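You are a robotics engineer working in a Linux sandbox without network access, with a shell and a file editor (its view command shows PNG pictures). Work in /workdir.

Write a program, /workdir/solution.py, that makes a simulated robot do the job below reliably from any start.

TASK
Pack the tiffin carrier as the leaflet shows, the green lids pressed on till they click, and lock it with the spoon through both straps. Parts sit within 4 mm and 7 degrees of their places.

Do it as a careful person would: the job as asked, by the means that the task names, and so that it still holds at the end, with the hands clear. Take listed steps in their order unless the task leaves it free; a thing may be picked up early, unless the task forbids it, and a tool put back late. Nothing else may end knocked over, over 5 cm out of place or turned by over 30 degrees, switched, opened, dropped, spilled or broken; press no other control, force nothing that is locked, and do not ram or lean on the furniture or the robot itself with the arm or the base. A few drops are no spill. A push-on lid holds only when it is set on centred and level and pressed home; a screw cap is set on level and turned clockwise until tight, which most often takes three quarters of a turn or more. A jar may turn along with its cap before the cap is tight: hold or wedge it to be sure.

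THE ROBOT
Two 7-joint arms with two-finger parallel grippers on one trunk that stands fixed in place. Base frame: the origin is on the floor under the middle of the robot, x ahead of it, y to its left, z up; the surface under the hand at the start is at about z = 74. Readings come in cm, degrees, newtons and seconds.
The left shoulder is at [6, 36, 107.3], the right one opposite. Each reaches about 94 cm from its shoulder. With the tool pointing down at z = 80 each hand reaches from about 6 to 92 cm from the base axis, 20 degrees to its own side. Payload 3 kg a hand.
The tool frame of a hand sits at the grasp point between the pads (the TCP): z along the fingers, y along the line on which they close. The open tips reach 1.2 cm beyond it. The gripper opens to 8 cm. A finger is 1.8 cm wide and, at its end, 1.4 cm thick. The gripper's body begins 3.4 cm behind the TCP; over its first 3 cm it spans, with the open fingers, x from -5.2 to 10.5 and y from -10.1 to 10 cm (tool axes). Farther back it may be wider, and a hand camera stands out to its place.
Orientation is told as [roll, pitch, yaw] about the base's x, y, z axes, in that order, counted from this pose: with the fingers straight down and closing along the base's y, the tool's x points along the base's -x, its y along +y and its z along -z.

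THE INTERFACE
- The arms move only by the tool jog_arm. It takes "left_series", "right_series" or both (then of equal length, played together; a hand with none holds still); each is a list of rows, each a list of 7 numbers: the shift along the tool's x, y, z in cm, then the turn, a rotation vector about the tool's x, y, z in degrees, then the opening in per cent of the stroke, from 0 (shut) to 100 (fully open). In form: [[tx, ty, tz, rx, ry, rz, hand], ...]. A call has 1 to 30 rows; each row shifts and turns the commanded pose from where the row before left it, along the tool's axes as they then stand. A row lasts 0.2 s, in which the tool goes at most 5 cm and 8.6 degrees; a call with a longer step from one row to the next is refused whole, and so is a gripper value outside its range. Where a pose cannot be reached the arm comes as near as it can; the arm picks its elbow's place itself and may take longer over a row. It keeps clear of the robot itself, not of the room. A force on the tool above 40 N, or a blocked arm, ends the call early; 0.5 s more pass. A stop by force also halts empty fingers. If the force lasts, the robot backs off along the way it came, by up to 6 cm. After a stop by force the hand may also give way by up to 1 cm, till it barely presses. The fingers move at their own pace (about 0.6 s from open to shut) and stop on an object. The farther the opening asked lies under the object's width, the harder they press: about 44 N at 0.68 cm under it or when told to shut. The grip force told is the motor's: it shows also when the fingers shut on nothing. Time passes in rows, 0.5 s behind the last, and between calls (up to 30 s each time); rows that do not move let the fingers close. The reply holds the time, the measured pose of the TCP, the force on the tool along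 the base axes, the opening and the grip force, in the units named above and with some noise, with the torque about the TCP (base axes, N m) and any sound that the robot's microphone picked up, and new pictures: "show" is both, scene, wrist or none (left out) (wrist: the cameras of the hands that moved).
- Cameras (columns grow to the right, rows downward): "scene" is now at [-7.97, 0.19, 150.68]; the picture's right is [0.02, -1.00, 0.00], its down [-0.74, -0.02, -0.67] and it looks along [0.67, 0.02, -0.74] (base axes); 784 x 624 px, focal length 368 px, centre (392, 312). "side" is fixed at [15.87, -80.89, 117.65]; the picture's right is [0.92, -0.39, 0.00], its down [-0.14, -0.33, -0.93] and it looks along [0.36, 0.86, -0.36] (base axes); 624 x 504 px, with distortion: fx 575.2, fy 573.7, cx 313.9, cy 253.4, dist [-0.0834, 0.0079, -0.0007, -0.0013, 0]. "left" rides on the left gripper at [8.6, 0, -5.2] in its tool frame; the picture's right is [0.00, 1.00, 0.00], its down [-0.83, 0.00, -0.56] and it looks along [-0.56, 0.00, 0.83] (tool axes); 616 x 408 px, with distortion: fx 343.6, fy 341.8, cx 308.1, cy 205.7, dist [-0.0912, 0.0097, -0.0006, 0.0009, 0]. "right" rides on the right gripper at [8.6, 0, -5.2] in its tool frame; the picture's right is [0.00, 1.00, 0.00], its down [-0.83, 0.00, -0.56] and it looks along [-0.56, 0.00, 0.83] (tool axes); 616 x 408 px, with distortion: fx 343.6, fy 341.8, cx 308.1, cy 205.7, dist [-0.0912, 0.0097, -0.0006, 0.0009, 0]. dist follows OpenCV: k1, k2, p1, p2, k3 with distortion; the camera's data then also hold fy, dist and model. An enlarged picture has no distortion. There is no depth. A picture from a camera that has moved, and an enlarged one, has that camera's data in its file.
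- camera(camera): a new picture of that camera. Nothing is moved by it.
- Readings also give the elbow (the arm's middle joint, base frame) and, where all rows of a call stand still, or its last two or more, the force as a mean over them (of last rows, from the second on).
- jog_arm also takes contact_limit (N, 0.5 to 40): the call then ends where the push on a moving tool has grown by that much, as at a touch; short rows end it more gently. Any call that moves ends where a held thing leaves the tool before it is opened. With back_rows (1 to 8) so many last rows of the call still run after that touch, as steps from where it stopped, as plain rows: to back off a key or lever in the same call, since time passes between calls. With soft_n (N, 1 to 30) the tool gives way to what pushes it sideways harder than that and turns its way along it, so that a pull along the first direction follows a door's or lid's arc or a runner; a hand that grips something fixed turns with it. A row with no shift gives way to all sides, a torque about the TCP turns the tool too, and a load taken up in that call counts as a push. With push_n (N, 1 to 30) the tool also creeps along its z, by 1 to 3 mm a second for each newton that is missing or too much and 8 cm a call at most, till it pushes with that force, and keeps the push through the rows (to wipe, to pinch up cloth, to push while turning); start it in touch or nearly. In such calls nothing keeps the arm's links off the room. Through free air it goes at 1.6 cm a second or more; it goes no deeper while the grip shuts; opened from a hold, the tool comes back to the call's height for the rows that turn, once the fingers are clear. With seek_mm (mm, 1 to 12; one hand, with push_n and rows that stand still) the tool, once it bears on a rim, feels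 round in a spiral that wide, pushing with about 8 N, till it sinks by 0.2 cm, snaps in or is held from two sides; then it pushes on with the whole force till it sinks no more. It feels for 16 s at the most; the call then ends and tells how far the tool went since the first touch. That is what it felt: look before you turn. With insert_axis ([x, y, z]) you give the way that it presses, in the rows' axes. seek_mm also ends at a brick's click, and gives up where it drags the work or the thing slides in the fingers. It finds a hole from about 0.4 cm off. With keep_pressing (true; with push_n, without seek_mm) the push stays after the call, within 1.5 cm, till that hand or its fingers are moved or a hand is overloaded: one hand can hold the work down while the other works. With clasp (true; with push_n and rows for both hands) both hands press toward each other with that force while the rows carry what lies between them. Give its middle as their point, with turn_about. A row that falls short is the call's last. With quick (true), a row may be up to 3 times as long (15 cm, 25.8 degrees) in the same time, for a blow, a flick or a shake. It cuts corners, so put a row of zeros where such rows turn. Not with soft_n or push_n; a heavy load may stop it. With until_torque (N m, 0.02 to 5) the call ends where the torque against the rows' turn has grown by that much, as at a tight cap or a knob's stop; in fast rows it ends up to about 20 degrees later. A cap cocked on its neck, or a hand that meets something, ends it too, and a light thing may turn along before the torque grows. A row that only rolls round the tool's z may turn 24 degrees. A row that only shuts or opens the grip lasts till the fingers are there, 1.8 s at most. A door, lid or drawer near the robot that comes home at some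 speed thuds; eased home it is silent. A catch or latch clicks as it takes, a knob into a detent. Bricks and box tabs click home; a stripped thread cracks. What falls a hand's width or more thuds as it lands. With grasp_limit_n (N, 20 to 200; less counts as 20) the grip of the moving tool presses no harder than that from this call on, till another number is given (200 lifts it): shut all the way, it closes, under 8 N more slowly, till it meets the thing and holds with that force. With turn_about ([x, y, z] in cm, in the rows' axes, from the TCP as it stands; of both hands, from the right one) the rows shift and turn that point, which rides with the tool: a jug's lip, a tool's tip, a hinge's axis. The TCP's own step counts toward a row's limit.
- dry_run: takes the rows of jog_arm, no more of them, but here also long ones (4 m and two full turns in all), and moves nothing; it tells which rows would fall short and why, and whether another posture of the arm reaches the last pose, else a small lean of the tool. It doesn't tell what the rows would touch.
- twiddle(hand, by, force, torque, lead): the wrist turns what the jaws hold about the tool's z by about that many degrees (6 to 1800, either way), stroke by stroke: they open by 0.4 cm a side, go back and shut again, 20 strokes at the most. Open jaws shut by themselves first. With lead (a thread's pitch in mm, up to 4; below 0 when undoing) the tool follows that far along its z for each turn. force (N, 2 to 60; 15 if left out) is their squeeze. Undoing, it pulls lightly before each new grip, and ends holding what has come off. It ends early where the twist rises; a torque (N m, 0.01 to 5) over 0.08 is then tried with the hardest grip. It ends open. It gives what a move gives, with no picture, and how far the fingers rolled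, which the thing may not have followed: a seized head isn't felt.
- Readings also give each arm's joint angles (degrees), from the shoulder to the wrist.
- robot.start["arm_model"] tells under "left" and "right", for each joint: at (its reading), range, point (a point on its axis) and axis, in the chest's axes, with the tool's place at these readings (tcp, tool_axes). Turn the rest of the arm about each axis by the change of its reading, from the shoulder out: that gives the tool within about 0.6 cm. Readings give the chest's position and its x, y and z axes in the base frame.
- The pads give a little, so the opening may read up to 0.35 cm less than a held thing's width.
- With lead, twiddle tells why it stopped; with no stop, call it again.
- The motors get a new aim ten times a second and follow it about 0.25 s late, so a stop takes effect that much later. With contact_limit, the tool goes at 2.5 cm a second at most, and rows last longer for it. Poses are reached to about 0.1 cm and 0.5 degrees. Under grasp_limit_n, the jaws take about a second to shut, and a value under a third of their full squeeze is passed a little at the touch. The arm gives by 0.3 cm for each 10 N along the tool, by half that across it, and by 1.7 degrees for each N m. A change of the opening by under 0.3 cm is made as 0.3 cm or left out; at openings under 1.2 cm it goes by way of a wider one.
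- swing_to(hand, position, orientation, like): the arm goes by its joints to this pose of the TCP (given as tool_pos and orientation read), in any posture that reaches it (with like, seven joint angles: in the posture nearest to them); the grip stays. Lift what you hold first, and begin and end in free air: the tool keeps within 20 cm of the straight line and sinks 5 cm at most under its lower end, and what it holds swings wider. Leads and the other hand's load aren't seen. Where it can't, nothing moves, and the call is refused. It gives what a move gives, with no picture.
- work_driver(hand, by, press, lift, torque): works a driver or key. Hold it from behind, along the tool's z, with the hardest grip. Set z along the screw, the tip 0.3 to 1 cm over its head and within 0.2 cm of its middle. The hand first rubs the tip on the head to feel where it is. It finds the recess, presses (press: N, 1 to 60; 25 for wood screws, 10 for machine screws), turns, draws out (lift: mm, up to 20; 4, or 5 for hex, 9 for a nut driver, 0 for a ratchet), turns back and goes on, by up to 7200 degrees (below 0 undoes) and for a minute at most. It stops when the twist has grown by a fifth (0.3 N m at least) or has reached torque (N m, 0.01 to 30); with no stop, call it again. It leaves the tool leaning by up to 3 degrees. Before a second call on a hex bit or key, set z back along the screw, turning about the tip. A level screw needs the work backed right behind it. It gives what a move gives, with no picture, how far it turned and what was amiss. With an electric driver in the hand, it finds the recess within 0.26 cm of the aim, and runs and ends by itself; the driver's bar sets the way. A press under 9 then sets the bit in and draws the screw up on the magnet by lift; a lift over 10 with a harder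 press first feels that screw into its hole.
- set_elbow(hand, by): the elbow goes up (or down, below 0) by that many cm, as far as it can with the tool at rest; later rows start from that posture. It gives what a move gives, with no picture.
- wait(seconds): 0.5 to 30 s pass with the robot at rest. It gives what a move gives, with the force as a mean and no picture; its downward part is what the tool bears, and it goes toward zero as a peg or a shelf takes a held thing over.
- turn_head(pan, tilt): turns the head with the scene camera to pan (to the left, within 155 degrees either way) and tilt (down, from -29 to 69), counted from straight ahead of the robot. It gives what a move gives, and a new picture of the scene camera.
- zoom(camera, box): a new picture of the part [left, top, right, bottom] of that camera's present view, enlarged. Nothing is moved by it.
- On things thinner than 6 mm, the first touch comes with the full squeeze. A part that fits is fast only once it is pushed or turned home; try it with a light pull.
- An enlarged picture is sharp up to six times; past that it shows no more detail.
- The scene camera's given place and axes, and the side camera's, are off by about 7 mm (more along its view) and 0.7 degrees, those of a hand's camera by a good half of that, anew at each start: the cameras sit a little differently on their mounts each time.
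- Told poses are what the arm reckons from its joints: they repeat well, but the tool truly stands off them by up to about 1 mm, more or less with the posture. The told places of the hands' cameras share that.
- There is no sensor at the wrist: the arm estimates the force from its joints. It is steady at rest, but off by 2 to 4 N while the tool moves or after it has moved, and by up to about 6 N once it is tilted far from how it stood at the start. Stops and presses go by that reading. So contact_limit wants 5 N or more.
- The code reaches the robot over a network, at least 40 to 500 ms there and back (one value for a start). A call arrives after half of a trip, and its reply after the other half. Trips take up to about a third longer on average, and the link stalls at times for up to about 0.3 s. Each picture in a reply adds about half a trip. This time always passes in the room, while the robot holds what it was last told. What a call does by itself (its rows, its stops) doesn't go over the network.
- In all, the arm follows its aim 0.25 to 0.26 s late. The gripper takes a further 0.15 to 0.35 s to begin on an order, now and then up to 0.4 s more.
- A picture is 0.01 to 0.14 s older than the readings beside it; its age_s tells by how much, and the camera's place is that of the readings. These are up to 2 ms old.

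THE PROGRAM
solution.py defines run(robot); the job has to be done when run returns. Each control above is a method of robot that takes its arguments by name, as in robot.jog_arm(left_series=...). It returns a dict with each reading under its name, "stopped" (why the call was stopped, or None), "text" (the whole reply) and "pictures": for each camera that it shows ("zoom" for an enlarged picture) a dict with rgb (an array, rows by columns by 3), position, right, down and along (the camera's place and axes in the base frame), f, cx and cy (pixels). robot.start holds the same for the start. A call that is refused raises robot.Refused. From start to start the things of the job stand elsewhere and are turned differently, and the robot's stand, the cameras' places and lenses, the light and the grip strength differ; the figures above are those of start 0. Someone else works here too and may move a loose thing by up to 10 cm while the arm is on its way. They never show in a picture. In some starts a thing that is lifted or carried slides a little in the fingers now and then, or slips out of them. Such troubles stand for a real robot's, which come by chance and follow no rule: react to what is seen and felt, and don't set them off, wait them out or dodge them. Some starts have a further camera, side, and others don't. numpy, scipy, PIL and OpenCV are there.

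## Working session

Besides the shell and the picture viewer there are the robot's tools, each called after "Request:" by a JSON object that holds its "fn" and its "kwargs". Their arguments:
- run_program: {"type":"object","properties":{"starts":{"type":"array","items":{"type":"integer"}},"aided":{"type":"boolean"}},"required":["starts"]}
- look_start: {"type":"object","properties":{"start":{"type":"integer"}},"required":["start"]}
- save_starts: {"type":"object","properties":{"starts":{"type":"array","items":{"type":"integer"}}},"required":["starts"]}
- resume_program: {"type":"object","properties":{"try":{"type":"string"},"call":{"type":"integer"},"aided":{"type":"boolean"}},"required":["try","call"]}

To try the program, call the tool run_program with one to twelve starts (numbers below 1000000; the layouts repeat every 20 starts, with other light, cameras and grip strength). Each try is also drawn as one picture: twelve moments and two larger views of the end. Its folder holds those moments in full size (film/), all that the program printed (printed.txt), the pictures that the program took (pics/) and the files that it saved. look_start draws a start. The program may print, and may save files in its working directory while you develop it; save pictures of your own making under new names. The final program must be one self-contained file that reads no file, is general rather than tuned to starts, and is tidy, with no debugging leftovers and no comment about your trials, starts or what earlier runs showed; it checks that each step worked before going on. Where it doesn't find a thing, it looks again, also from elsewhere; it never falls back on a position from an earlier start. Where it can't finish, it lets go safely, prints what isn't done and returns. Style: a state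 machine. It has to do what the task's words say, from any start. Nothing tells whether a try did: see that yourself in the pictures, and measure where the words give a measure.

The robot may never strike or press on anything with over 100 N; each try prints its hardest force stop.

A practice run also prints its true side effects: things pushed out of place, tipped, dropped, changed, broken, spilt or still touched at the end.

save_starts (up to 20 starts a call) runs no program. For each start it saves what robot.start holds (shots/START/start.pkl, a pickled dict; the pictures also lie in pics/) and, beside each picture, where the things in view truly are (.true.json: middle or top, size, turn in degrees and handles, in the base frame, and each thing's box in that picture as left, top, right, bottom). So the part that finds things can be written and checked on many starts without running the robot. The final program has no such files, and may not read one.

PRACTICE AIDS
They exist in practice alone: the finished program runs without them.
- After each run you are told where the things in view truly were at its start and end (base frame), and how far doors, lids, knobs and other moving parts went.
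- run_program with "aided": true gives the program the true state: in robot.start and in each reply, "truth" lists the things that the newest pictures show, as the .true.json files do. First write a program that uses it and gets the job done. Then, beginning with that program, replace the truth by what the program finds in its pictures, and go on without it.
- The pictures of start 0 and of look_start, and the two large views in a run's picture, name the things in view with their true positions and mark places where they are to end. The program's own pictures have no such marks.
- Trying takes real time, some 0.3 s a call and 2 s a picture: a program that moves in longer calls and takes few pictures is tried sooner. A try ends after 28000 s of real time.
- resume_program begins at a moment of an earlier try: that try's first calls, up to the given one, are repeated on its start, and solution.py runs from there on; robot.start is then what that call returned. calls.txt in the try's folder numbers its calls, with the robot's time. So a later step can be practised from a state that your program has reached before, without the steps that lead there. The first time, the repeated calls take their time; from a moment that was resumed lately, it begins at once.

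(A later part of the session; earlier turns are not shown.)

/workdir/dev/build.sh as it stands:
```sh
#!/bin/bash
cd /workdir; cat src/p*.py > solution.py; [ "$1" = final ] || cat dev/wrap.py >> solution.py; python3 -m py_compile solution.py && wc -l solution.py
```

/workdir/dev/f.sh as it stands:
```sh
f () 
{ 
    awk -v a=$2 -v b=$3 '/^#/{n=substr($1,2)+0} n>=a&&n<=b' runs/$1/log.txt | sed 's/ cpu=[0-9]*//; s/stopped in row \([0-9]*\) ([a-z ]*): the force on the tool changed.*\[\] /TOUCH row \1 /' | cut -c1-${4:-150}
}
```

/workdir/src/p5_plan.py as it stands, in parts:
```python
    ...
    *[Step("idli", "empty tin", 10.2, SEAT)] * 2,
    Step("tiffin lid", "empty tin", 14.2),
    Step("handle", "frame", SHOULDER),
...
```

```bash
cd /workdir && sed -i 's/Step("tiffin lid", "empty tin", 14.2)/Step("tiffin lid", "frame", 14.2)/' src/p5_plan.py && dev/build.sh
```

```text
2059 solution.py
```

Request:
{"fn": "run_program", "kwargs": {"starts": [52,53,54,55,56,57,58,59,60,61,62,63]}}

```text
start 52: the program ran to its end; ended at 1199 s after 649 calls; force stops 0; side effects: none; picture: runs/030_start52/film.png
truly, at the start (base frame, cm): tiffin carrier frame middle [54.8, -10.1, 83.3], turned 99.0 degrees; rice tin middle [44.3, 9.4, 77.0], turned -95.0 degrees; small inner plate middle [64.0, -44.5, 75.2], turned -90.0 degrees; empty tiffin tin middle [45.8, 25.8, 77.0], turned -95.0 degrees; empty tiffin tin middle [59.9, 8.1, 77.0], turned -95.0 degrees; tiffin lid middle [63.6, 26.3, 75.6], turned 141.0 degrees; tiffin handle middle [65.8, -28.9, 77.3], turned -90.0 degrees; long locking spoon middle [43.3, -35.8, 75.7], turned -90.0 degrees; chutney pot middle [50.3, -24.7, 75.7], turned -90.0 degrees; small white idli middle [51.8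, -39.7, 75.5], turned -90.0 degrees; chutney pot middle [50.3, -32.2, 75.7], turned -90.0 degrees; small white idli middle [51.8, -47.2, 75.5], turned -90.0 degrees; green pot lid middle [58.1, -24.7, 74.9], turned -90.0 degrees; green pot lid middle [58.1, -32.2, 74.9], turned -90.0 degrees; tin tray middle [52.8, 16.9, 74.7], turned -95.0 degrees; lunch tray middle [54.8, -35.7, 74.9], turned -90.0 degrees
truly, at the end (base frame, cm): tiffin carrier frame middle [54.7, -10.1, 83.3], turned 99.0 degrees; rice tin middle [54.7, -10.1, 77.0], turned -82.0 degrees; small inner plate middle [54.7, -10.1, 78.0], turned 129.0 degrees; empty tiffin tin middle [54.7, -10.1, 86.2], turned -82.0 degrees; empty tiffin tin middle [54.7, -10.1, 81.6], turned -81.0 degrees; tiffin lid middle [54.7, -10.1, 89.4], turned 29.0 degrees; tiffin handle middle [54.7, -10.1, 93.7], turned -81.0 degrees; long locking spoon middle [55.0, -12.3, 91.1], turned -82.0 degrees; chutney pot middle [54.3, -7.7, 80.9], turned -66.0 degrees; small white idli middle [55.1, -12.6, 85.3], turned -52.0 degrees; chutney pot middle [55.0, -12.6, 80.9], turned 69.0 degrees; small white idli middle [54.3, -7.7, 85.3], turned 98.0 degrees; green pot lid middle [55.0, -12.6, 82.2], turned 83.0 degrees; green pot lid middle [54.3, -7.7, 82.2], turned -52.0 degrees; yellow t-shirt middle [60.4, 66.7, 76.8], its own corners (two of the hem, then the upper outer ends) [[58.1, 61.6, 74.1], [52.6, 71.8, 74.2], [52.2, 71.1, 74.2], [65.1, 64.3, 74.1]], the middle of its top edge [66.2, 71.5, 74.5], 19% lying open
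search idli #477; The carrier is packed and locked.
t=1199 cpu=116 calls=649

start 53: the program ran to its end; ended at 1044 s after 562 calls; force stops 0; side effects: none; picture: runs/030_start53/film.png
truly, at the start (base frame, cm): tiffin carrier frame middle [53.3, -12.0, 83.3], turned -96.0 degrees; rice tin middle [42.9, 4.5, 77.0], turned -90.0 degrees; small inner plate middle [59.0, -44.5, 75.2], turned -90.0 degrees; empty tiffin tin middle [43.0, 20.9, 77.0], turned -90.0 degrees; empty tiffin tin middle [58.5, 4.4, 77.0], turned -90.0 degrees; tiffin lid middle [58.6, 20.8, 75.6], turned -90.0 degrees; tiffin handle middle [60.8, -28.9, 77.3], turned -90.0 degrees; long locking spoon middle [38.3, -35.8, 75.7], turned -90.0 degrees; chutney pot middle [45.3, -24.7, 75.7], turned -90.0 degrees; small white idli middle [49.3, -39.9, 75.5], turned -50.0 degrees; chutney pot middle [72.2, -37.4, 75.3], turned -97.0 degrees; small white idli middle [46.8, -47.2, 75.5], turned -90.0 degrees; green pot lid middle [53.1, -24.7, 74.9], turned -90.0 degrees; green pot lid middle [55.0, -32.4, 74.9], turned 76.0 degrees; tin tray middle [50.7, 12.7, 74.7], turned -90.0 degrees; lunch tray middle [49.8, -35.7, 74.9], turned -90.0 degrees
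truly, at the end (base frame, cm): tiffin carrier frame middle [53.3, -12.0, 83.3], turned -97.0 degrees; rice tin middle [53.3, -12.0, 77.0], turned -98.0 degrees; small inner plate middle [53.3, -12.0, 78.0], turned -66.0 degrees; empty tiffin tin middle [53.3, -11.9, 86.2], turned -97.0 degrees; empty tiffin tin middle [53.4, -12.0, 81.6], turned -97.0 degrees; tiffin lid middle [53.3, -12.0, 89.4], turned 155.0 degrees; tiffin handle middle [53.3, -11.9, 93.7], turned -97.0 degrees; long locking spoon middle [53.1, -14.2, 91.1], turned -97.0 degrees; chutney pot middle [52.9, -14.5, 80.9], turned 63.0 degrees; small white idli middle [53.6, -9.5, 85.3], turned 167.0 degrees; chutney pot middle [53.6, -9.5, 80.9], turned 137.0 degrees; small white idli middle [53.2, -14.5, 85.3], turned -98.0 degrees; green pot lid middle [52.9, -14.5, 82.2], turned 44.0 degrees; green pot lid middle [53.6, -9.5, 82.2], turned 161.0 degrees; yellow t-shirt middle [55.4, 66.7, 76.8], its own corners (two of the hem, then the upper outer ends) [[53.1, 61.6, 74.1], [47.6, 71.8, 74.2], [47.2, 71.1, 74.2], [60.1, 64.3, 74.1]], the middle of its top edge [61.2, 71.5, 74.5], 19% lying open
The carrier is packed and locked.
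t=1044 cpu=106 calls=562

start 54: the program ran to its end; ended at 1204 s after 644 calls; force stops 0; side effects: none; picture: runs/030_start54/film.png
truly, at the start (base frame, cm): tiffin carrier frame middle [68.2, -14.7, 83.3], turned 71.0 degrees; rice tin middle [52.5, 5.2, 77.0], turned -93.0 degrees; small inner plate middle [69.0, -49.5, 75.2], turned -90.0 degrees; empty tiffin tin middle [53.2, 21.6, 77.0], turned -93.0 degrees; empty tiffin tin middle [66.2, 2.2, 77.0], turned 85.0 degrees; tiffin lid middle [71.1, 20.4, 75.6], turned 135.0 degrees; tiffin handle middle [70.8, -33.9, 77.3], turned -90.0 degrees; long locking spoon middle [48.3, -40.8, 75.7], turned -90.0 degrees; chutney pot middle [55.3, -29.7, 75.7], turned -90.0 degrees; small white idli middle [80.9, -48.6, 75.1], turned -67.0 degrees; chutney pot middle [56.7, -40.3, 75.7], turned 115.0 degrees; small white idli middle [56.8, -52.2, 75.5], turned -90.0 degrees; green pot lid middle [63.1, -29.7, 74.9], turned -90.0 degrees; green pot lid middle [63.1, -37.2, 74.9], turned -90.0 degrees; tin tray middle [60.7, 13.1, 74.7], turned -93.0 degrees; lunch tray middle [59.8, -40.7, 74.9], turned -90.0 degrees
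truly, at the end (base frame, cm): tiffin carrier frame middle [68.3, -14.7, 83.3], turned 70.0 degrees; rice tin middle [68.3, -14.6, 77.0], turned -110.0 degrees; small inner plate middle [68.4, -14.6, 78.0], turned -80.0 degrees; empty tiffin tin middle [68.2, -14.6, 86.2], turned -110.0 degrees; empty tiffin tin middle [68.2, -14.7, 81.6], turned 71.0 degrees; tiffin lid middle [68.2, -14.6, 89.4], turned -62.0 degrees; tiffin handle middle [68.3, -14.7, 93.7], turned -110.0 degrees; long locking spoon middle [67.6, -16.7, 91.1], turned -110.0 degrees; chutney pot middle [67.3, -17.1, 80.9], turned -41.0 degrees; small white idli middle [69.1, -12.4, 85.3], turned 18.0 degrees; chutney pot middle [69.0, -12.3, 80.9], turned 22.0 degrees; small white idli middle [67.6, -17.0, 85.3], turned -110.0 degrees; green pot lid middle [67.3, -17.1, 82.2], turned 25.0 degrees; green pot lid middle [69.0, -12.3, 82.2], turned -78.0 degrees
search chutney pot #212; recover tiffin lid #500; search tiffin lid #502; recover tiffin lid #518; search tiffin lid #520; The carrier is packed and locked.
t=1204 cpu=128 calls=644

start 55: the program ran to its end; ended at 1031 s after 580 calls; force stops 0; side effects: none; picture: runs/030_start55/film.png
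truly, at the start (base frame, cm): tiffin carrier frame middle [57.4, -3.3, 83.3], turned -62.0 degrees; rice tin middle [45.1, 19.6, 77.0], turned -98.0 degrees; small inner plate middle [64.0, -39.5, 75.2], turned -90.0 degrees; empty tiffin tin middle [47.4, 35.8, 77.0], turned -98.0 degrees; empty tiffin tin middle [60.5, 17.4, 77.0], turned -98.0 degrees; tiffin lid middle [62.8, 33.6, 75.6], turned -98.0 degrees; tiffin handle middle [65.8, -23.9, 77.3], turned -90.0 degrees; long locking spoon middle [43.3, -30.8, 75.7], turned -90.0 degrees; chutney pot middle [50.3, -19.7, 75.7], turned -90.0 degrees; small white idli middle [73.5, -36.2, 75.1], turned 5.0 degrees; chutney pot middle [50.3, -27.2, 75.7], turned -90.0 degrees; small white idli middle [51.8, -42.2, 75.5], turned -90.0 degrees; green pot lid middle [58.1, -19.7, 74.9], turned -90.0 degrees; green pot lid middle [60.0, -29.5, 74.9], turned 85.0 degrees; lunch tray middle [54.8, -30.7, 74.9], turned -90.0 degrees; tin tray middle [53.9, 26.6, 74.7], turned -98.0 degrees
truly, at the end (base frame, cm): tiffin carrier frame middle [57.4, -3.3, 83.3], turned -61.0 degrees; rice tin middle [57.5, -3.2, 77.0], turned -61.0 degrees; small inner plate middle [57.5, -3.2, 78.0], turned 149.0 degrees; empty tiffin tin middle [57.3, -3.2, 86.2], turned 119.0 degrees; empty tiffin tin middle [57.4, -3.2, 81.6], turned -61.0 degrees; tiffin lid middle [57.4, -3.3, 89.4], turned -129.0 degrees; tiffin handle middle [57.4, -3.2, 93.7], turned 118.0 degrees; long locking spoon middle [58.4, -5.0, 91.1], turned -62.0 degrees; chutney pot middle [56.3, -1.0, 80.9], turned 104.0 degrees; small white idli middle [56.1, -1.0, 85.3], turned -57.0 degrees; chutney pot middle [58.6, -5.5, 80.9], turned 84.0 degrees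; small white idli middle [58.6, -5.4, 85.3], turned -61.0 degrees; green pot lid middle [56.3, -1.0, 82.2], turned 103.0 degrees; green pot lid middle [58.6, -5.5, 82.3], turned 23.0 degrees; yellow t-shirt middle [60.4, 71.7, 76.8], its own corners (two of the hem, then the upper outer ends) [[58.1, 66.6, 74.1], [52.6, 76.8, 74.2], [52.2, 76.1, 74.2], [65.1, 69.3, 74.1]], the middle of its top edge [66.2, 76.5, 74.5], 19% lying open
The carrier is packed and locked.
t=1031 cpu=115 calls=580

start 56: the program ran to its end; ended at 1017 s after 563 calls; force stops 0; side effects: none; picture: runs/030_start56/film.png
truly, at the start (base frame, cm): tiffin carrier frame middle [45.3, -1.3, 83.3], turned -86.0 degrees; rice tin middle [35.2, 19.5, 77.0], turned -98.0 degrees; small inner plate middle [54.0, -34.5, 75.2], turned -90.0 degrees; empty tiffin tin middle [37.6, 35.8, 77.0], turned -98.0 degrees; empty tiffin tin middle [53.0, 16.5, 77.0], turned 69.0 degrees; tiffin lid middle [53.1, 33.5, 75.6], turned -98.0 degrees; tiffin handle middle [55.8, -18.9, 77.3], turned -90.0 degrees; long locking spoon middle [33.3, -25.8, 75.7], turned -90.0 degrees; chutney pot middle [40.3, -14.7, 75.7], turned -90.0 degrees; small white idli middle [41.8, -29.7, 75.5], turned -90.0 degrees; chutney pot middle [63.7, -33.7, 75.3], turned -25.0 degrees; small white idli middle [41.8, -37.2, 75.5], turned -90.0 degrees; green pot lid middle [48.1, -14.7, 74.9], turned -90.0 degrees; green pot lid middle [48.1, -22.2, 74.9], turned -90.0 degrees; tin tray middle [44.1, 26.5, 74.7], turned -98.0 degrees; lunch tray middle [44.8, -25.7, 74.9], turned -90.0 degrees
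truly, at the end (base frame, cm): tiffin carrier frame middle [45.3, -1.3, 83.3], turned -86.0 degrees; rice tin middle [45.4, -1.3, 77.0], turned -86.0 degrees; small inner plate middle [45.4, -1.4, 78.0], turned -44.0 degrees; empty tiffin tin middle [45.4, -1.3, 86.2], turned 94.0 degrees; empty tiffin tin middle [45.4, -1.3, 81.6], turned 94.0 degrees; tiffin lid middle [45.3, -1.4, 89.4], turned 145.0 degrees; tiffin handle middle [45.2, -1.3, 93.7], turned -86.0 degrees; long locking spoon middle [45.4, -3.6, 91.1], turned -86.0 degrees; chutney pot middle [45.6, -3.7, 80.9], turned 45.0 degrees; small white idli middle [45.2, 1.2, 85.3], turned 64.0 degrees; chutney pot middle [45.2, 1.3, 80.9], turned 77.0 degrees; small white idli middle [45.6, -3.9, 85.3], turned -86.0 degrees; green pot lid middle [45.2, 1.3, 82.3], turned -130.0 degrees; green pot lid middle [45.6, -3.7, 82.2], turned -177.0 degrees; yellow t-shirt middle [50.4, 76.7, 76.8], its own corners (two of the hem, then the upper outer ends) [[48.1, 71.6, 74.1], [42.6, 81.8, 74.2], [42.2, 81.1, 74.2], [55.1, 74.3, 74.1]], the middle of its top edge [56.2, 81.5, 74.5], 19% lying open
The carrier is packed and locked.
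t=1017 cpu=110 calls=563

start 57: the program ran to its end; ended at 1151 s after 592 calls; force stops 0; side effects: none; picture: runs/030_start57/film.png
truly, at the start (base frame, cm): tiffin carrier frame middle [52.6, -11.7, 83.3], turned 4.0 degrees; rice tin middle [40.7, 5.1, 77.0], turned -89.0 degrees; small inner plate middle [57.5, -44.3, 75.2], turned -114.0 degrees; empty tiffin tin middle [40.5, 21.5, 77.0], turned -89.0 degrees; empty tiffin tin middle [56.3, 5.3, 77.0], turned -89.0 degrees; tiffin lid middle [56.1, 21.7, 75.6], turned -89.0 degrees; tiffin handle middle [60.8, -28.9, 77.3], turned -90.0 degrees; long locking spoon middle [38.3, -35.8, 75.7], turned -90.0 degrees; chutney pot middle [45.3, -24.7, 75.7], turned -90.0 degrees; small white idli middle [46.8, -39.7, 75.5], turned -90.0 degrees; chutney pot middle [45.3, -32.2, 75.7], turned -90.0 degrees; small white idli middle [46.8, -47.2, 75.5], turned -90.0 degrees; green pot lid middle [53.1, -24.7, 74.9], turned -90.0 degrees; green pot lid middle [72.2, -39.4, 74.5], turned -143.0 degrees; tin tray middle [48.4, 13.4, 74.7], turned -89.0 degrees; lunch tray middle [49.8, -35.7, 74.9], turned -90.0 degrees
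truly, at the end (base frame, cm): tiffin carrier frame middle [52.6, -11.6, 83.3], turned 3.0 degrees; rice tin middle [52.6, -11.6, 77.0], turned 3.0 degrees; small inner plate middle [52.4, -11.6, 78.0], turned 172.0 degrees; empty tiffin tin middle [52.5, -11.7, 86.2], turned 3.0 degrees; empty tiffin tin middle [52.6, -11.6, 81.6], turned -177.0 degrees; tiffin lid middle [52.5, -11.7, 89.4], turned -112.0 degrees; tiffin handle middle [52.6, -11.5, 93.7], turned -177.0 degrees; long locking spoon middle [50.4, -11.6, 91.1], turned -177.0 degrees; chutney pot middle [55.0, -11.5, 80.9], turned -12.0 degrees; small white idli middle [49.9, -11.8, 85.3], turned -147.0 degrees; chutney pot middle [50.1, -11.7, 80.9], turned -58.0 degrees; small white idli middle [54.9, -11.6, 85.3], turned -177.0 degrees; green pot lid middle [50.1, -11.7, 82.3], turned -42.0 degrees; green pot lid middle [55.0, -11.5, 82.3], turned 131.0 degrees; yellow t-shirt middle [55.4, 66.7, 76.8], its own corners (two of the hem, then the upper outer ends) [[53.1, 61.6, 74.1], [47.6, 71.8, 74.2], [47.2, 71.1, 74.2], [60.1, 64.3, 74.1]], the middle of its top edge [61.2, 71.5, 74.5], 19% lying open
search rice tin #44; The carrier is packed and locked.
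t=1151 cpu=110 calls=592

start 58: the program ran to its end; ended at 1166 s after 567 calls; force stops 0; side effects: none; picture: runs/030_start58/film.png
truly, at the start (base frame, cm): tiffin carrier frame middle [67.6, -8.5, 83.3], turned 8.0 degrees; rice tin middle [51.8, 8.9, 77.0], turned -90.0 degrees; small inner plate middle [69.0, -44.5, 75.2], turned -90.0 degrees; empty tiffin tin middle [51.9, 25.3, 77.0], turned -90.0 degrees; empty tiffin tin middle [67.4, 8.7, 77.0], turned -90.0 degrees; tiffin lid middle [65.2, 25.3, 75.6], turned 94.0 degrees; tiffin handle middle [70.8, -28.9, 77.3], turned -90.0 degrees; long locking spoon middle [48.3, -35.8, 75.7], turned -90.0 degrees; chutney pot middle [55.3, -24.7, 75.7], turned -90.0 degrees; small white idli middle [56.8, -39.7, 75.5], turned -90.0 degrees; chutney pot middle [55.3, -32.2, 75.7], turned -90.0 degrees; small white idli middle [56.8, -47.2, 75.5], turned -90.0 degrees; green pot lid middle [63.1, -24.7, 74.9], turned -90.0 degrees; green pot lid middle [63.1, -32.2, 74.9], turned -90.0 degrees; tin tray middle [59.6, 17.0, 74.7], turned -90.0 degrees; lunch tray middle [59.8, -35.7, 74.9], turned -90.0 degrees
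truly, at the end (base frame, cm): tiffin carrier frame middle [67.6, -8.4, 83.3], turned 4.0 degrees; rice tin middle [67.7, -8.4, 77.0], turned -177.0 degrees; small inner plate middle [67.8, -8.4, 78.0], turned 36.0 degrees; empty tiffin tin middle [67.6, -8.4, 86.2], turned 4.0 degrees; empty tiffin tin middle [67.6, -8.5, 81.6], turned -177.0 degrees; tiffin lid middle [67.7, -8.4, 89.4], turned -49.0 degrees; tiffin handle middle [67.7, -8.4, 93.7], turned -176.0 degrees; long locking spoon middle [65.4, -8.6, 91.1], turned -177.0 degrees; chutney pot middle [65.2, -8.6, 80.9], turned 169.0 degrees; small white idli middle [70.2, -8.2, 85.3], turned 33.0 degrees; chutney pot middle [70.1, -8.4, 80.9], turned 116.0 degrees; small white idli middle [65.1, -8.6, 85.3], turned -177.0 degrees; green pot lid middle [65.2, -8.6, 82.2], turned 169.0 degrees; green pot lid middle [70.1, -8.4, 82.2], turned -54.0 degrees
The carrier is packed and locked.
t=1166 cpu=120 calls=567

start 59: the program ran to its end; ended at 1060 s after 609 calls; force stops 0; side effects: none; picture: runs/030_start59/film.png
truly, at the start (base frame, cm): tiffin carrier frame middle [61.8, -2.5, 83.3], turned -142.0 degrees; rice tin middle [50.0, 19.2, 77.0], turned -95.0 degrees; small inner plate middle [68.8, -36.9, 75.2], turned 174.0 degrees; empty tiffin tin middle [51.5, 35.6, 77.0], turned -95.0 degrees; empty tiffin tin middle [65.5, 17.8, 77.0], turned -95.0 degrees; tiffin lid middle [67.1, 34.1, 75.6], turned -95.0 degrees; tiffin handle middle [70.4, -22.3, 77.3], turned -88.0 degrees; long locking spoon middle [48.1, -29.9, 75.7], turned -88.0 degrees; chutney pot middle [54.8, -18.6, 75.7], turned -88.0 degrees; small white idli middle [56.6, -29.4, 75.5], turned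 59.0 degrees; chutney pot middle [64.6, -26.6, 75.7], turned -15.0 degrees; small white idli middle [56.9, -41.0, 75.5], turned -88.0 degrees; green pot lid middle [62.5, -18.3, 74.9], turned -88.0 degrees; green pot lid middle [80.6, -31.2, 74.5], turned 18.0 degrees; tin tray middle [58.5, 26.7, 74.7], turned -95.0 degrees; lunch tray middle [59.6, -29.4, 74.9], turned -88.0 degrees
truly, at the end (base frame, cm): tiffin carrier frame middle [61.9, -2.6, 83.3], turned -142.0 degrees; rice tin middle [61.9, -2.5, 77.0], turned -143.0 degrees; small inner plate middle [61.9, -2.5, 78.0], turned 150.0 degrees; empty tiffin tin middle [61.9, -2.5, 86.2], turned -143.0 degrees; empty tiffin tin middle [61.9, -2.6, 81.6], turned 37.0 degrees; tiffin lid middle [61.9, -2.6, 89.4], turned -43.0 degrees; tiffin handle middle [62.0, -2.6, 93.7], turned -142.0 degrees; long locking spoon middle [60.2, -3.9, 91.1], turned -142.0 degrees; chutney pot middle [59.7, -4.1, 80.9], turned 24.0 degrees; small white idli middle [64.0, -0.9, 85.3], turned -93.0 degrees; chutney pot middle [63.9, -1.2, 80.9], turned 9.0 degrees; small white idli middle [60.0, -4.1, 85.3], turned -142.0 degrees; green pot lid middle [63.9, -1.2, 82.2], turned 24.0 degrees; green pot lid middle [59.7, -4.1, 82.2], turned -125.0 degrees
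recover idli #389; search idli #392; unjam handle #548; The carrier is packed and locked.
t=1060 cpu=111 calls=609

start 60: the program ran to its end; ended at 1099 s after 564 calls; force stops 0; side effects: none; picture: runs/030_start60/film.png
truly, at the start (base frame, cm): tiffin carrier frame middle [61.7, 0.0, 83.3], turned 105.0 degrees; rice tin middle [46.0, 21.1, 77.0], turned -93.0 degrees; small inner plate middle [64.0, -34.5, 75.2], turned -90.0 degrees; empty tiffin tin middle [46.8, 37.5, 77.0], turned -93.0 degrees; empty tiffin tin middle [63.9, 20.8, 77.0], turned -77.0 degrees; tiffin lid middle [62.9, 39.1, 75.6], turned -175.0 degrees; tiffin handle middle [65.8, -18.9, 77.3], turned -90.0 degrees; long locking spoon middle [43.3, -25.8, 75.7], turned -90.0 degrees; chutney pot middle [50.3, -14.7, 75.7], turned -90.0 degrees; small white idli middle [51.8, -29.7, 75.5], turned -90.0 degrees; chutney pot middle [50.3, -22.2, 75.7], turned -90.0 degrees; small white idli middle [51.8, -37.2, 75.5], turned -90.0 degrees; green pot lid middle [58.1, -14.7, 74.9], turned -90.0 degrees; green pot lid middle [73.5, -23.9, 74.5], turned -95.0 degrees; lunch tray middle [54.8, -25.7, 74.9], turned -90.0 degrees; tin tray middle [54.2, 28.9, 74.7], turned -93.0 degrees
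truly, at the end (base frame, cm): tiffin carrier frame middle [61.8, 0.0, 83.3], turned 106.0 degrees; rice tin middle [61.8, 0.0, 77.0], turned -75.0 degrees; small inner plate middle [61.8, 0.0, 78.0], turned -44.0 degrees; empty tiffin tin middle [61.8, 0.1, 86.2], turned -74.0 degrees; empty tiffin tin middle [61.8, 0.1, 81.6], turned -74.0 degrees; tiffin lid middle [61.7, 0.0, 89.4], turned -8.0 degrees; tiffin handle middle [61.7, 0.0, 93.7], turned -74.0 degrees; long locking spoon middle [62.3, -2.1, 91.1], turned -74.0 degrees; chutney pot middle [62.5, -2.3, 80.9], turned -90.0 degrees; small white idli middle [61.1, 2.7, 85.3], turned 131.0 degrees; chutney pot middle [61.1, 2.5, 80.9], turned -59.0 degrees; small white idli middle [62.5, -2.4, 85.3], turned -75.0 degrees; green pot lid middle [61.1, 2.5, 82.3], turned -126.0 degrees; green pot lid middle [62.5, -2.3, 82.3], turned -5.0 degrees; yellow t-shirt middle [60.4, 76.7, 76.8], its own corners (two of the hem, then the upper outer ends) [[58.1, 71.6, 74.1], [52.6, 81.8, 74.2], [52.2, 81.1, 74.2], [65.1, 74.3, 74.1]], the middle of its top edge [66.2, 81.5, 74.5], 19% lying open
The carrier is packed and locked.
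t=1099 cpu=104 calls=564

start 61: the program ran to its end; ended at 1049 s after 585 calls; force stops 0; side effects: none; picture: runs/030_start61/film.png
truly, at the start (base frame, cm): tiffin carrier frame middle [55.1, -2.6, 83.3], turned -175.0 degrees; rice tin middle [43.0, 14.4, 77.0], turned -89.0 degrees; small inner plate middle [59.0, -39.5, 75.2], turned -90.0 degrees; empty tiffin tin middle [42.7, 30.8, 77.0], turned -89.0 degrees; empty tiffin tin middle [58.6, 14.7, 77.0], turned -89.0 degrees; tiffin lid middle [58.3, 31.1, 75.6], turned -89.0 degrees; tiffin handle middle [60.8, -23.9, 77.3], turned -90.0 degrees; long locking spoon middle [38.3, -30.8, 75.7], turned -90.0 degrees; chutney pot middle [45.3, -19.7, 75.7], turned -90.0 degrees; small white idli middle [46.8, -34.7, 75.5], turned -90.0 degrees; chutney pot middle [71.6, -34.5, 75.3], turned 140.0 degrees; small white idli middle [46.8, -42.2, 75.5], turned -90.0 degrees; green pot lid middle [53.1, -19.7, 74.9], turned -90.0 degrees; green pot lid middle [53.4, -30.2, 74.9], turned -113.0 degrees; lunch tray middle [49.8, -30.7, 74.9], turned -90.0 degrees; tiffin leaflet middle [81.4, -6.4, 87.3], turned -90.0 degrees
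truly, at the end (base frame, cm): tiffin carrier frame middle [55.1, -2.5, 83.3], turned -174.0 degrees; rice tin middle [55.2, -2.5, 77.0], turned 6.0 degrees; small inner plate middle [55.2, -2.4, 78.0], turned 35.0 degrees; empty tiffin tin middle [55.1, -2.5, 86.2], turned 6.0 degrees; empty tiffin tin middle [55.1, -2.5, 81.6], turned 6.0 degrees; tiffin lid middle [55.1, -2.4, 89.4], turned 66.0 degrees; tiffin handle middle [55.1, -2.5, 93.7], turned -174.0 degrees; long locking spoon middle [52.8, -2.7, 91.1], turned -174.0 degrees; chutney pot middle [52.7, -2.8, 80.9], turned 162.0 degrees; small white idli middle [57.7, -2.2, 85.3], turned 35.0 degrees; chutney pot middle [57.6, -2.3, 80.9], turned 130.0 degrees; small white idli middle [52.6, -2.8, 85.3], turned 6.0 degrees; green pot lid middle [52.7, -2.7, 82.3], turned 171.0 degrees; green pot lid middle [57.6, -2.3, 82.2], turned -107.0 degrees; yellow t-shirt middle [55.4, 71.7, 76.8], its own corners (two of the hem, then the upper outer ends) [[53.1, 66.6, 74.1], [47.6, 76.8, 74.2], [47.2, 76.1, 74.2], [60.1, 69.3, 74.1]], the middle of its top edge [61.2, 76.5, 74.5], 19% lying open
The carrier is packed and locked.
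t=1049 cpu=120 calls=585

start 62: the program ran to its end; ended at 1112 s after 590 calls; force stops 1, the hardest at 42 N; side effects: none; picture: runs/030_start62/film.png
truly, at the start (base frame, cm): tiffin carrier frame middle [54.8, -4.2, 83.3], turned 79.0 degrees; rice tin middle [45.5, 16.1, 77.0], turned -95.0 degrees; small inner plate middle [63.0, -39.3, 75.2], turned -89.0 degrees; empty tiffin tin middle [46.9, 32.4, 77.0], turned -95.0 degrees; empty tiffin tin middle [61.0, 14.7, 77.0], turned -95.0 degrees; tiffin lid middle [60.5, 32.8, 75.6], turned 98.0 degrees; tiffin handle middle [64.5, -23.7, 77.3], turned -89.0 degrees; long locking spoon middle [42.2, -31.0, 75.7], turned -89.0 degrees; chutney pot middle [49.0, -19.7, 75.7], turned -89.0 degrees; small white idli middle [50.7, -34.7, 75.5], turned -89.0 degrees; chutney pot middle [54.8, -27.1, 75.7], turned 32.0 degrees; small white idli middle [50.9, -42.2, 75.5], turned -89.0 degrees; green pot lid middle [56.8, -19.6, 74.9], turned -89.0 degrees; green pot lid middle [74.8, -31.0, 74.5], turned 60.0 degrees; lunch tray middle [53.7, -30.7, 74.9], turned -89.0 degrees; tin tray middle [53.9, 23.6, 74.7], turned -95.0 degrees
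truly, at the end (base frame, cm): tiffin carrier frame middle [54.9, -4.1, 83.3], turned 78.0 degrees; rice tin middle [55.0, -4.0, 77.0], turned -102.0 degrees; small inner plate middle [55.0, -4.0, 78.0], turned 108.0 degrees; empty tiffin tin middle [55.0, -4.0, 86.2], turned -102.0 degrees; empty tiffin tin middle [55.0, -4.0, 81.6], turned -102.0 degrees; tiffin lid middle [55.1, -4.0, 89.4], turned -108.0 degrees; tiffin handle middle [55.0, -4.0, 93.7], turned -102.0 degrees; long locking spoon middle [54.5, -6.3, 91.1], turned -102.0 degrees; chutney pot middle [55.6, -1.5, 80.9], turned -116.0 degrees; small white idli middle [55.6, -1.5, 85.3], turned 47.0 degrees; chutney pot middle [54.5, -6.4, 80.9], turned 50.0 degrees; small white idli middle [54.4, -6.4, 85.3], turned -104.0 degrees; green pot lid middle [54.5, -6.4, 82.2], turned 34.0 degrees; green pot lid middle [55.6, -1.5, 82.2], turned 138.0 degrees; yellow t-shirt middle [60.4, 71.7, 76.8], its own corners (two of the hem, then the upper outer ends) [[58.1, 66.6, 74.1], [52.6, 76.8, 74.2], [52.2, 76.1, 74.2], [65.1, 69.3, 74.1]], the middle of its top edge [66.2, 76.5, 74.5], 19% lying open
The carrier is packed and locked.
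t=1112 cpu=115 calls=590

start 63: the program ran to its end; ended at 1006 s after 596 calls; force stops 0; side effects: none; picture: runs/030_start63/film.png
truly, at the start (base frame, cm): tiffin carrier frame middle [50.1, -17.9, 83.3], turned 94.0 degrees; rice tin middle [36.5, 2.4, 77.0], turned -93.0 degrees; small inner plate middle [54.0, -54.5, 75.2], turned -90.0 degrees; empty tiffin tin middle [37.3, 18.8, 77.0], turned -93.0 degrees; empty tiffin tin middle [52.1, 1.6, 77.0], turned -93.0 degrees; tiffin lid middle [52.8, 18.0, 75.6], turned -93.0 degrees; tiffin handle middle [57.3, -39.7, 77.3], turned -103.0 degrees; long locking spoon middle [33.3, -45.8, 75.7], turned -90.0 degrees; chutney pot middle [40.3, -34.7, 75.7], turned -90.0 degrees; small white idli middle [44.0, -50.6, 75.5], turned -179.0 degrees; chutney pot middle [40.3, -42.2, 75.7], turned -90.0 degrees; small white idli middle [41.8, -57.2, 75.5], turned -90.0 degrees; green pot lid middle [48.1, -34.7, 74.9], turned -90.0 degrees; green pot lid middle [48.7, -43.2, 74.9], turned -70.0 degrees; tin tray middle [44.7, 10.2, 74.7], turned -93.0 degrees; lunch tray middle [44.8, -45.7, 74.9], turned -90.0 degrees
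truly, at the end (base frame, cm): tiffin carrier frame middle [50.2, -18.0, 83.3], turned 95.0 degrees; rice tin middle [50.2, -18.0, 77.0], turned -86.0 degrees; small inner plate middle [50.2, -18.1, 78.0], turned 123.0 degrees; empty tiffin tin middle [50.3, -17.9, 86.2], turned -85.0 degrees; empty tiffin tin middle [50.3, -18.0, 81.6], turned -85.0 degrees; tiffin lid middle [50.2, -18.0, 89.4], turned 152.0 degrees; tiffin handle middle [50.1, -18.1, 93.7], turned -85.0 degrees; long locking spoon middle [50.3, -20.3, 91.1], turned -85.0 degrees; chutney pot middle [50.4, -20.6, 80.9], turned -101.0 degrees; small white idli middle [50.5, -20.5, 85.3], turned -129.0 degrees; chutney pot middle [50.0, -15.5, 80.9], turned -115.0 degrees; small white idli middle [50.1, -15.4, 85.3], turned -85.0 degrees; green pot lid middle [50.5, -20.6, 82.3], turned 64.0 degrees; green pot lid middle [50.0, -15.5, 82.3], turned -35.0 degrees; yellow t-shirt middle [50.4, 56.7, 76.8], its own corners (two of the hem, then the upper outer ends) [[48.1, 51.6, 74.1], [42.6, 61.8, 74.2], [42.2, 61.1, 74.2], [55.1, 54.3, 74.1]], the middle of its top edge [56.2, 61.5, 74.5], 19% lying open; lunch tray middle [44.8, -45.7, 74.9], turned -90.0 degrees
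search rice tin #44; The carrier is packed and locked.
t=1006 cpu=106 calls=596
```

```bash
cd /workdir && for r in runs/030_start*; do echo "$(basename $r) snaps:$(grep -c 'heard.*\(snap\|click\)' $r/log.txt) thud:$(grep -c thud $r/log.txt) presses:$(grep -c ' PRESS' $r/log.txt) reach:$(grep -c 'short by' $r/log.txt) $(grep -o 'heard[^]]*' $r/log.txt | sort | uniq -c | tr '\n' ' ' | tr -s ' ' | cut -c1-120)"; done; source dev/f.sh; f 030_start52 455 500 150 | grep -v "^   grip"; echo; f 030_start59 380 400 150 | grep -v "^   grip"; echo; f 030_start59 535 562 150; grep -n "40 N\|above" runs/030_start62/log.txt | head
```

```text
030_start52 snaps:2 thud:0 presses:2 reach:0  2 heard: snap' 
030_start53 snaps:2 thud:0 presses:2 reach:0  2 heard: snap' 
030_start54 snaps:2 thud:0 presses:2 reach:0  2 heard: snap' 
030_start55 snaps:2 thud:0 presses:2 reach:0  2 heard: snap' 
030_start56 snaps:2 thud:0 presses:2 reach:0  2 heard: snap' 
030_start57 snaps:2 thud:0 presses:2 reach:0  2 heard: snap' 
030_start58 snaps:2 thud:0 presses:2 reach:0  2 heard: snap' 
030_start59 snaps:2 thud:0 presses:2 reach:0  2 heard: snap' 
030_start60 snaps:2 thud:0 presses:2 reach:0  2 heard: snap' 
030_start61 snaps:2 thud:0 presses:2 reach:0  2 heard: snap' 
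030_start62 snaps:2 thud:0 presses:2 reach:0  2 heard: snap' 
030_start63 snaps:2 thud:0 presses:2 reach:0  2 heard: snap' 
#455 t=855 ALIGN idli
   free ['p87r'] idli L0.45 d [0.0,0.06,-0.01] [0.0,0.1,-0.0] 
   loc p87r carrier L0.52 q0.52 n823 d [-0.01,0.1,0.03] -0.1  
#464 t=869 LOWER idli
   feel 0.03 miss 0.04 F [2.2, 0.0, 1.4]
   loc p88r carrier L0.44 q0.44 n914 d [-0.04,-0.02,-0.02] -0.1  
   feel -0.01 miss 0.05 F [2.5, 0.2, 1.1]
#469 t=880 RELEASE idli
#472 t=886 INSPECT idli
   loc p89r carrier L0.54 q0.54 n927 d [-0.02,-0.02,0.0] -0.1  
   loc p90r carrier L0.58 q0.58 n1034 d [0.02,-0.05,-0.03] 0.2  
   free ['p89r', 'p90r'] idli L0.29 d [0.09,-0.06,0.13] [0.0,-0.0,0.0] 
#477 t=893 CHOOSE idli
#477 t=893 SEARCH idli
   find p91r idli [0.27,0.22,0.12,0.0]
   find p92r idli [0.39,0.35,0.32,0.18]
   find p94S idli [0.26,0.19,0.15,0.12]
   find p97r idli [0.16,0.15,0.08]
   find p98r idli [0.23,0.18,0.13,0.08]
   find p99r idli [0.17,0.16,0.14,0.01]
   find p100r idli [0.3,0.26,0.15,0.07]
   find p101l idli [0.15,0.12,0.1,0.07]
   find p102l idli [0.28,0.13,0.12,0.12]
   find p103l idli [0.23,0.12,0.1,0.02]
   find p104l idli [0.25,0.17,0.06,0.03]
   find p105l idli [0.17,0.12,0.11]
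   find p106l idli [0.26,0.23,0.18,0.15]

#388 t=689 LIFT idli
     #389 jog_arm stopped in row 7 (right hand): the held thing left the tool; the commanded pose is now the [] F [-0.8, 1.2, -2.1] [57.17, -29.28, 80
#389 t=691 RECOVER idli
   free ['p76r'] idli L0.00 d [0.0,0.0,0.0] [0.0,0.0,0.0] 
#392 t=697 CHOOSE idli
#392 t=697 SEARCH idli
   find p77r idli [56.9,-30.3]  [0.78,0.24,0.13,0.09]
#395 t=699 CHOOSE idli
   plan right cost 8.1  lean 17 [56.9,-30.3,74.4] yaw 15 place [2.67,0.01,10.2] 180
#395 t=699 APPROACH idli
   loc p78r idli L0.79 q0.79 n46 d [0.02,-0.02,-0.0] 0.0  
   loc p78r spoon L0.89 q0.89 n248 d [-0.02,-0.02,-0.0] -0.0  
   loc p78r idli L0.76 q0.76 n44 d [0.02,-0.03,0.0] 0.0  
   loc p79r idli L0.80 q0.80 n96 d [-0.01,0.02,0.02] -0.0  

#536 t=936 ALIGN handle
   free ['p101r'] handle L0.55 d [0.02,-0.03,0.03] [-0.0,-0.2,0.1] 
   loc p101r carrier L0.72 q0.72 n232 d [0.03,0.07,-0.03] -0.4  
#545 t=950 LOWER handle
   feel 0.03 miss 0.04 F [0.0, 1.6, -0.2]
     #547 jog_arm TOUCH row 8 F [-1.8, 3.0, 0.3] [62.01, -2.47, 96.06]
     #548 jog_arm TOUCH row 3 F [-2.2, 0.6, 0.0] [62.02, -2.48, 96.06]
   feel 0.38 miss 0.39 F [-2.2, 0.6, 0.0]
#548 t=956 UNJAM handle
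#549 t=957 ALIGN handle
   free ['p102r'] handle L0.57 d [0.18,0.02,-0.12] [-0.3,-1.3,0.3] 
   loc p102r carrier L0.71 q0.71 n260 d [0.0,0.0,0.01] -0.0  
#555 t=965 LOWER handle
   feel -0.05 miss 0.06 F [-0.4, 2.3, -0.2]
     #557 jog_arm TOUCH row 8 F [-0.4, 1.9, -0.1] [62.04, -2.43, 96.18]
   feel 0.24 miss 0.25 F [-0.7, 0.2, 4.0]
#558 t=971 RELEASE handle
   grip 3.0 2.98 0.1 F [0.6, 0.7, 0.4]
#561 t=977 INSPECT handle
   loc p103r carrier L0.72 q0.72 n294 d [0.01,0.0,0.02] 0.1  
   loc p104r carrier L0.59 q0.59 n513 d [-0.19,0.04,0.02] 0.0  
   free ['p103r', 'p104r'] handle L0.59 d [0.2,-0.01,-0.05] [-0.0,-0.6,0.1] 
```

View /workdir/runs/030_start54/film.png

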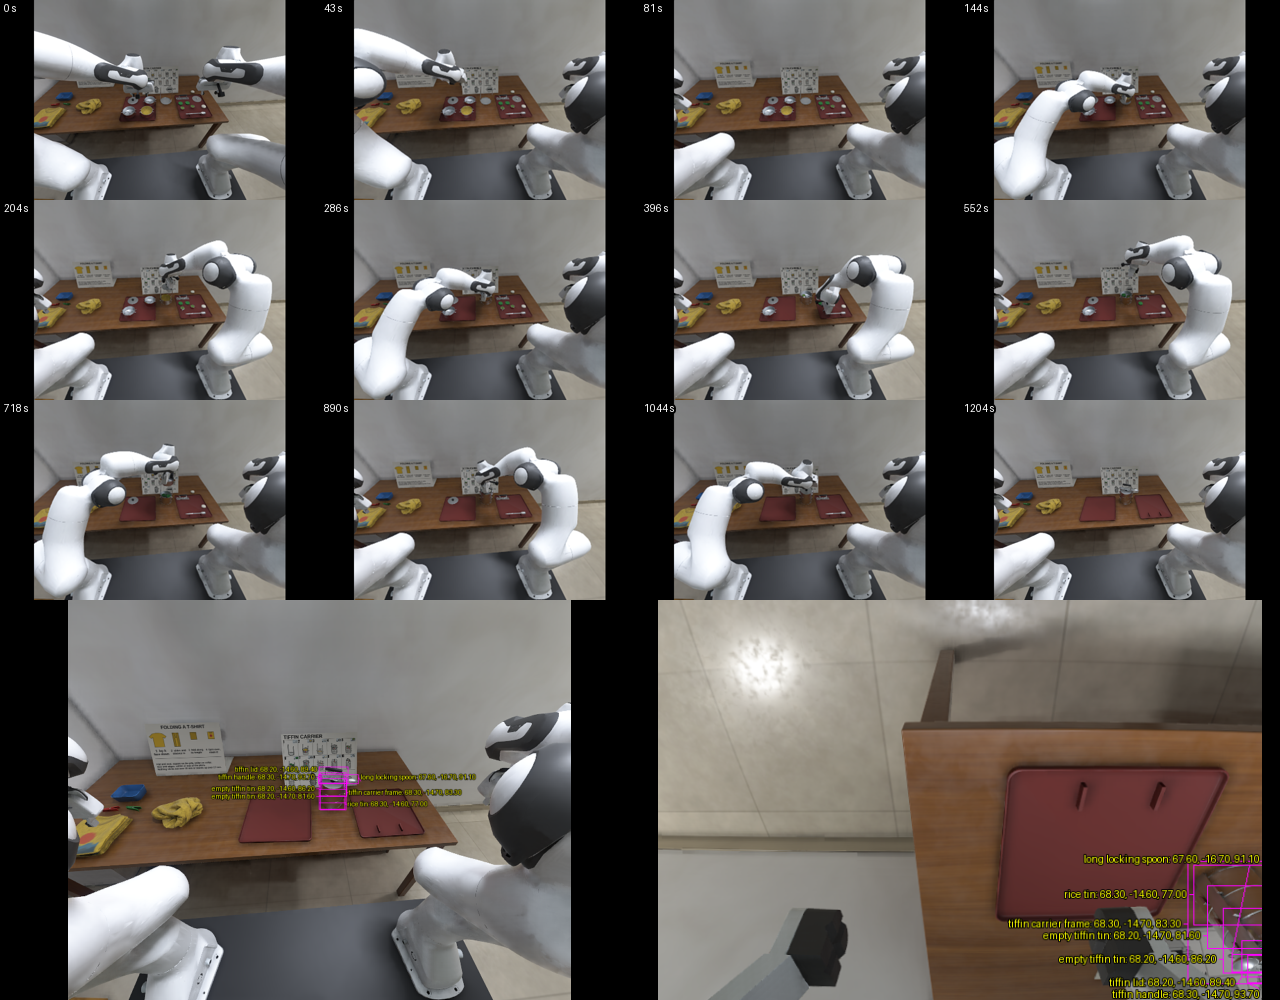

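```bash
cd /workdir && source dev/f.sh; f 030_start52 500 535 150 | grep -v "^   grip" | head -14; cat dev/show.py; for r in runs/0{24,26,29,30}_start*; do echo -n "$(basename $r): "; awk '/^#[0-9]+ t=/{s=$4" "$5} s=="INSPECT idli" && /free/{printf "%s ", $5}' $r/log.txt; echo; done
```

```text
#530 t=969 INSPECT idli
   loc p107r carrier L0.54 q0.54 n923 d [0.0,0.05,0.09] -0.2  
   loc p108r carrier L0.58 q0.58 n1028 d [-0.0,-0.11,-0.03] 0.4  
   free ['p107r', 'p108r'] idli L0.40 d [0.09,-0.05,0.07] [0.0,-0.0,0.0] 
# usage: show.py run scale pic[:thing] ...  -> /tmp/show.png, draws recorded fits on the pictures
import sys; sys.path.insert(0,'/workdir/dev')
from vis import *
run='/workdir/runs/'+sys.argv[1]; scale=float(sys.argv[2]); R=fits(run); ims=[]
for a in sys.argv[3:]:
    name,_,which=a.partition(':')
    recs=[(r,i) for r in R for i,v in enumerate(r['views']) if v[0]==name and which in r['thing'][0]]
    if not recs or which=='raw':
        im=cv2.imread(picfile(run,name)); ims.append(cv2.resize(im,None,fx=scale,fy=scale,interpolation=cv2.INTER_CUBIC)); continue
    r,i=recs[-1]; v=views_of(run,r)[i]; things=[unpack(q['thing']) for q,_ in recs]
    others=[unpack(o) for o in r['others'] if not any(o[0]==t.name and np.linalg.norm(o[1][:3,3]-t.pose[:3,3])<2 for t in things)]
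    v.hiders=[h for h in v.hiders if not any(h.name==t.name and np.linalg.norm(h.pose[:3,3]-t.pose[:3,3])<2 for t in things)]
    ims.append(draw(v,things,scale,others,crop=40 if which else None))
for k,im in enumerate(ims): cv2.imwrite('/tmp/s%d.png'%k,im)
H=max(i.shape[0] for i in ims); W=max(i.shape[1] for i in ims); cols=min(len(ims),max(1,1500//W)); rows=-(-len(ims)//cols)
M=np.zeros((H*rows,W*cols,3),np.uint8)
for k,im in enumerate(ims): M[k//cols*H:k//cols*H+im.shape[0],k%cols*W:k%cols*W+im.shape[1]]=im
cv2.imwrite('/tmp/show.png',M); print(M.shape)
024_start13: L0.66 L0.59 
024_start14: L0.54 L0.65 
024_start15: L0.58 L0.51 
024_start16: L0.54 L0.63 
024_start17: L0.64 L0.51 
024_start18: 
024_start19: L0.76 L0.61 
024_start24: L0.64 L0.68 
024_start29: L0.57 L0.59 
024_start30: L0.63 L0.66 
026_start40: L0.60 L0.73 
026_start41: L0.59 L0.53 
026_start42: L0.62 L0.54 
026_start43: L0.58 L0.67 
026_start44: L0.66 L0.68 
026_start45: L0.66 L0.68 
026_start46: L0.61 L0.60 
026_start47: L0.67 L0.61 
026_start48: L0.71 L0.68 
026_start49: L0.68 L0.59 
026_start50: L0.61 
026_start51: L0.66 L0.61 
029_start43: L0.72 L0.67 
029_start46: L0.62 L0.65 
029_start50: L0.62 L0.60 
030_start52: L0.64 L0.29 L0.40 
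030_start53: L0.69 L0.70 
030_start54: L0.46 L0.58 
030_start55: L0.75 L0.53 
030_start56: L0.64 L0.71 
030_start57: L0.63 L0.59 
030_start58: L0.71 L0.68 
030_start59: L0.70 L0.56 
030_start60: L0.60 L0.73 
030_start61: L0.66 L0.58 
030_start62: L0.55 L0.72 
030_start63: L0.45 L0.41 
```

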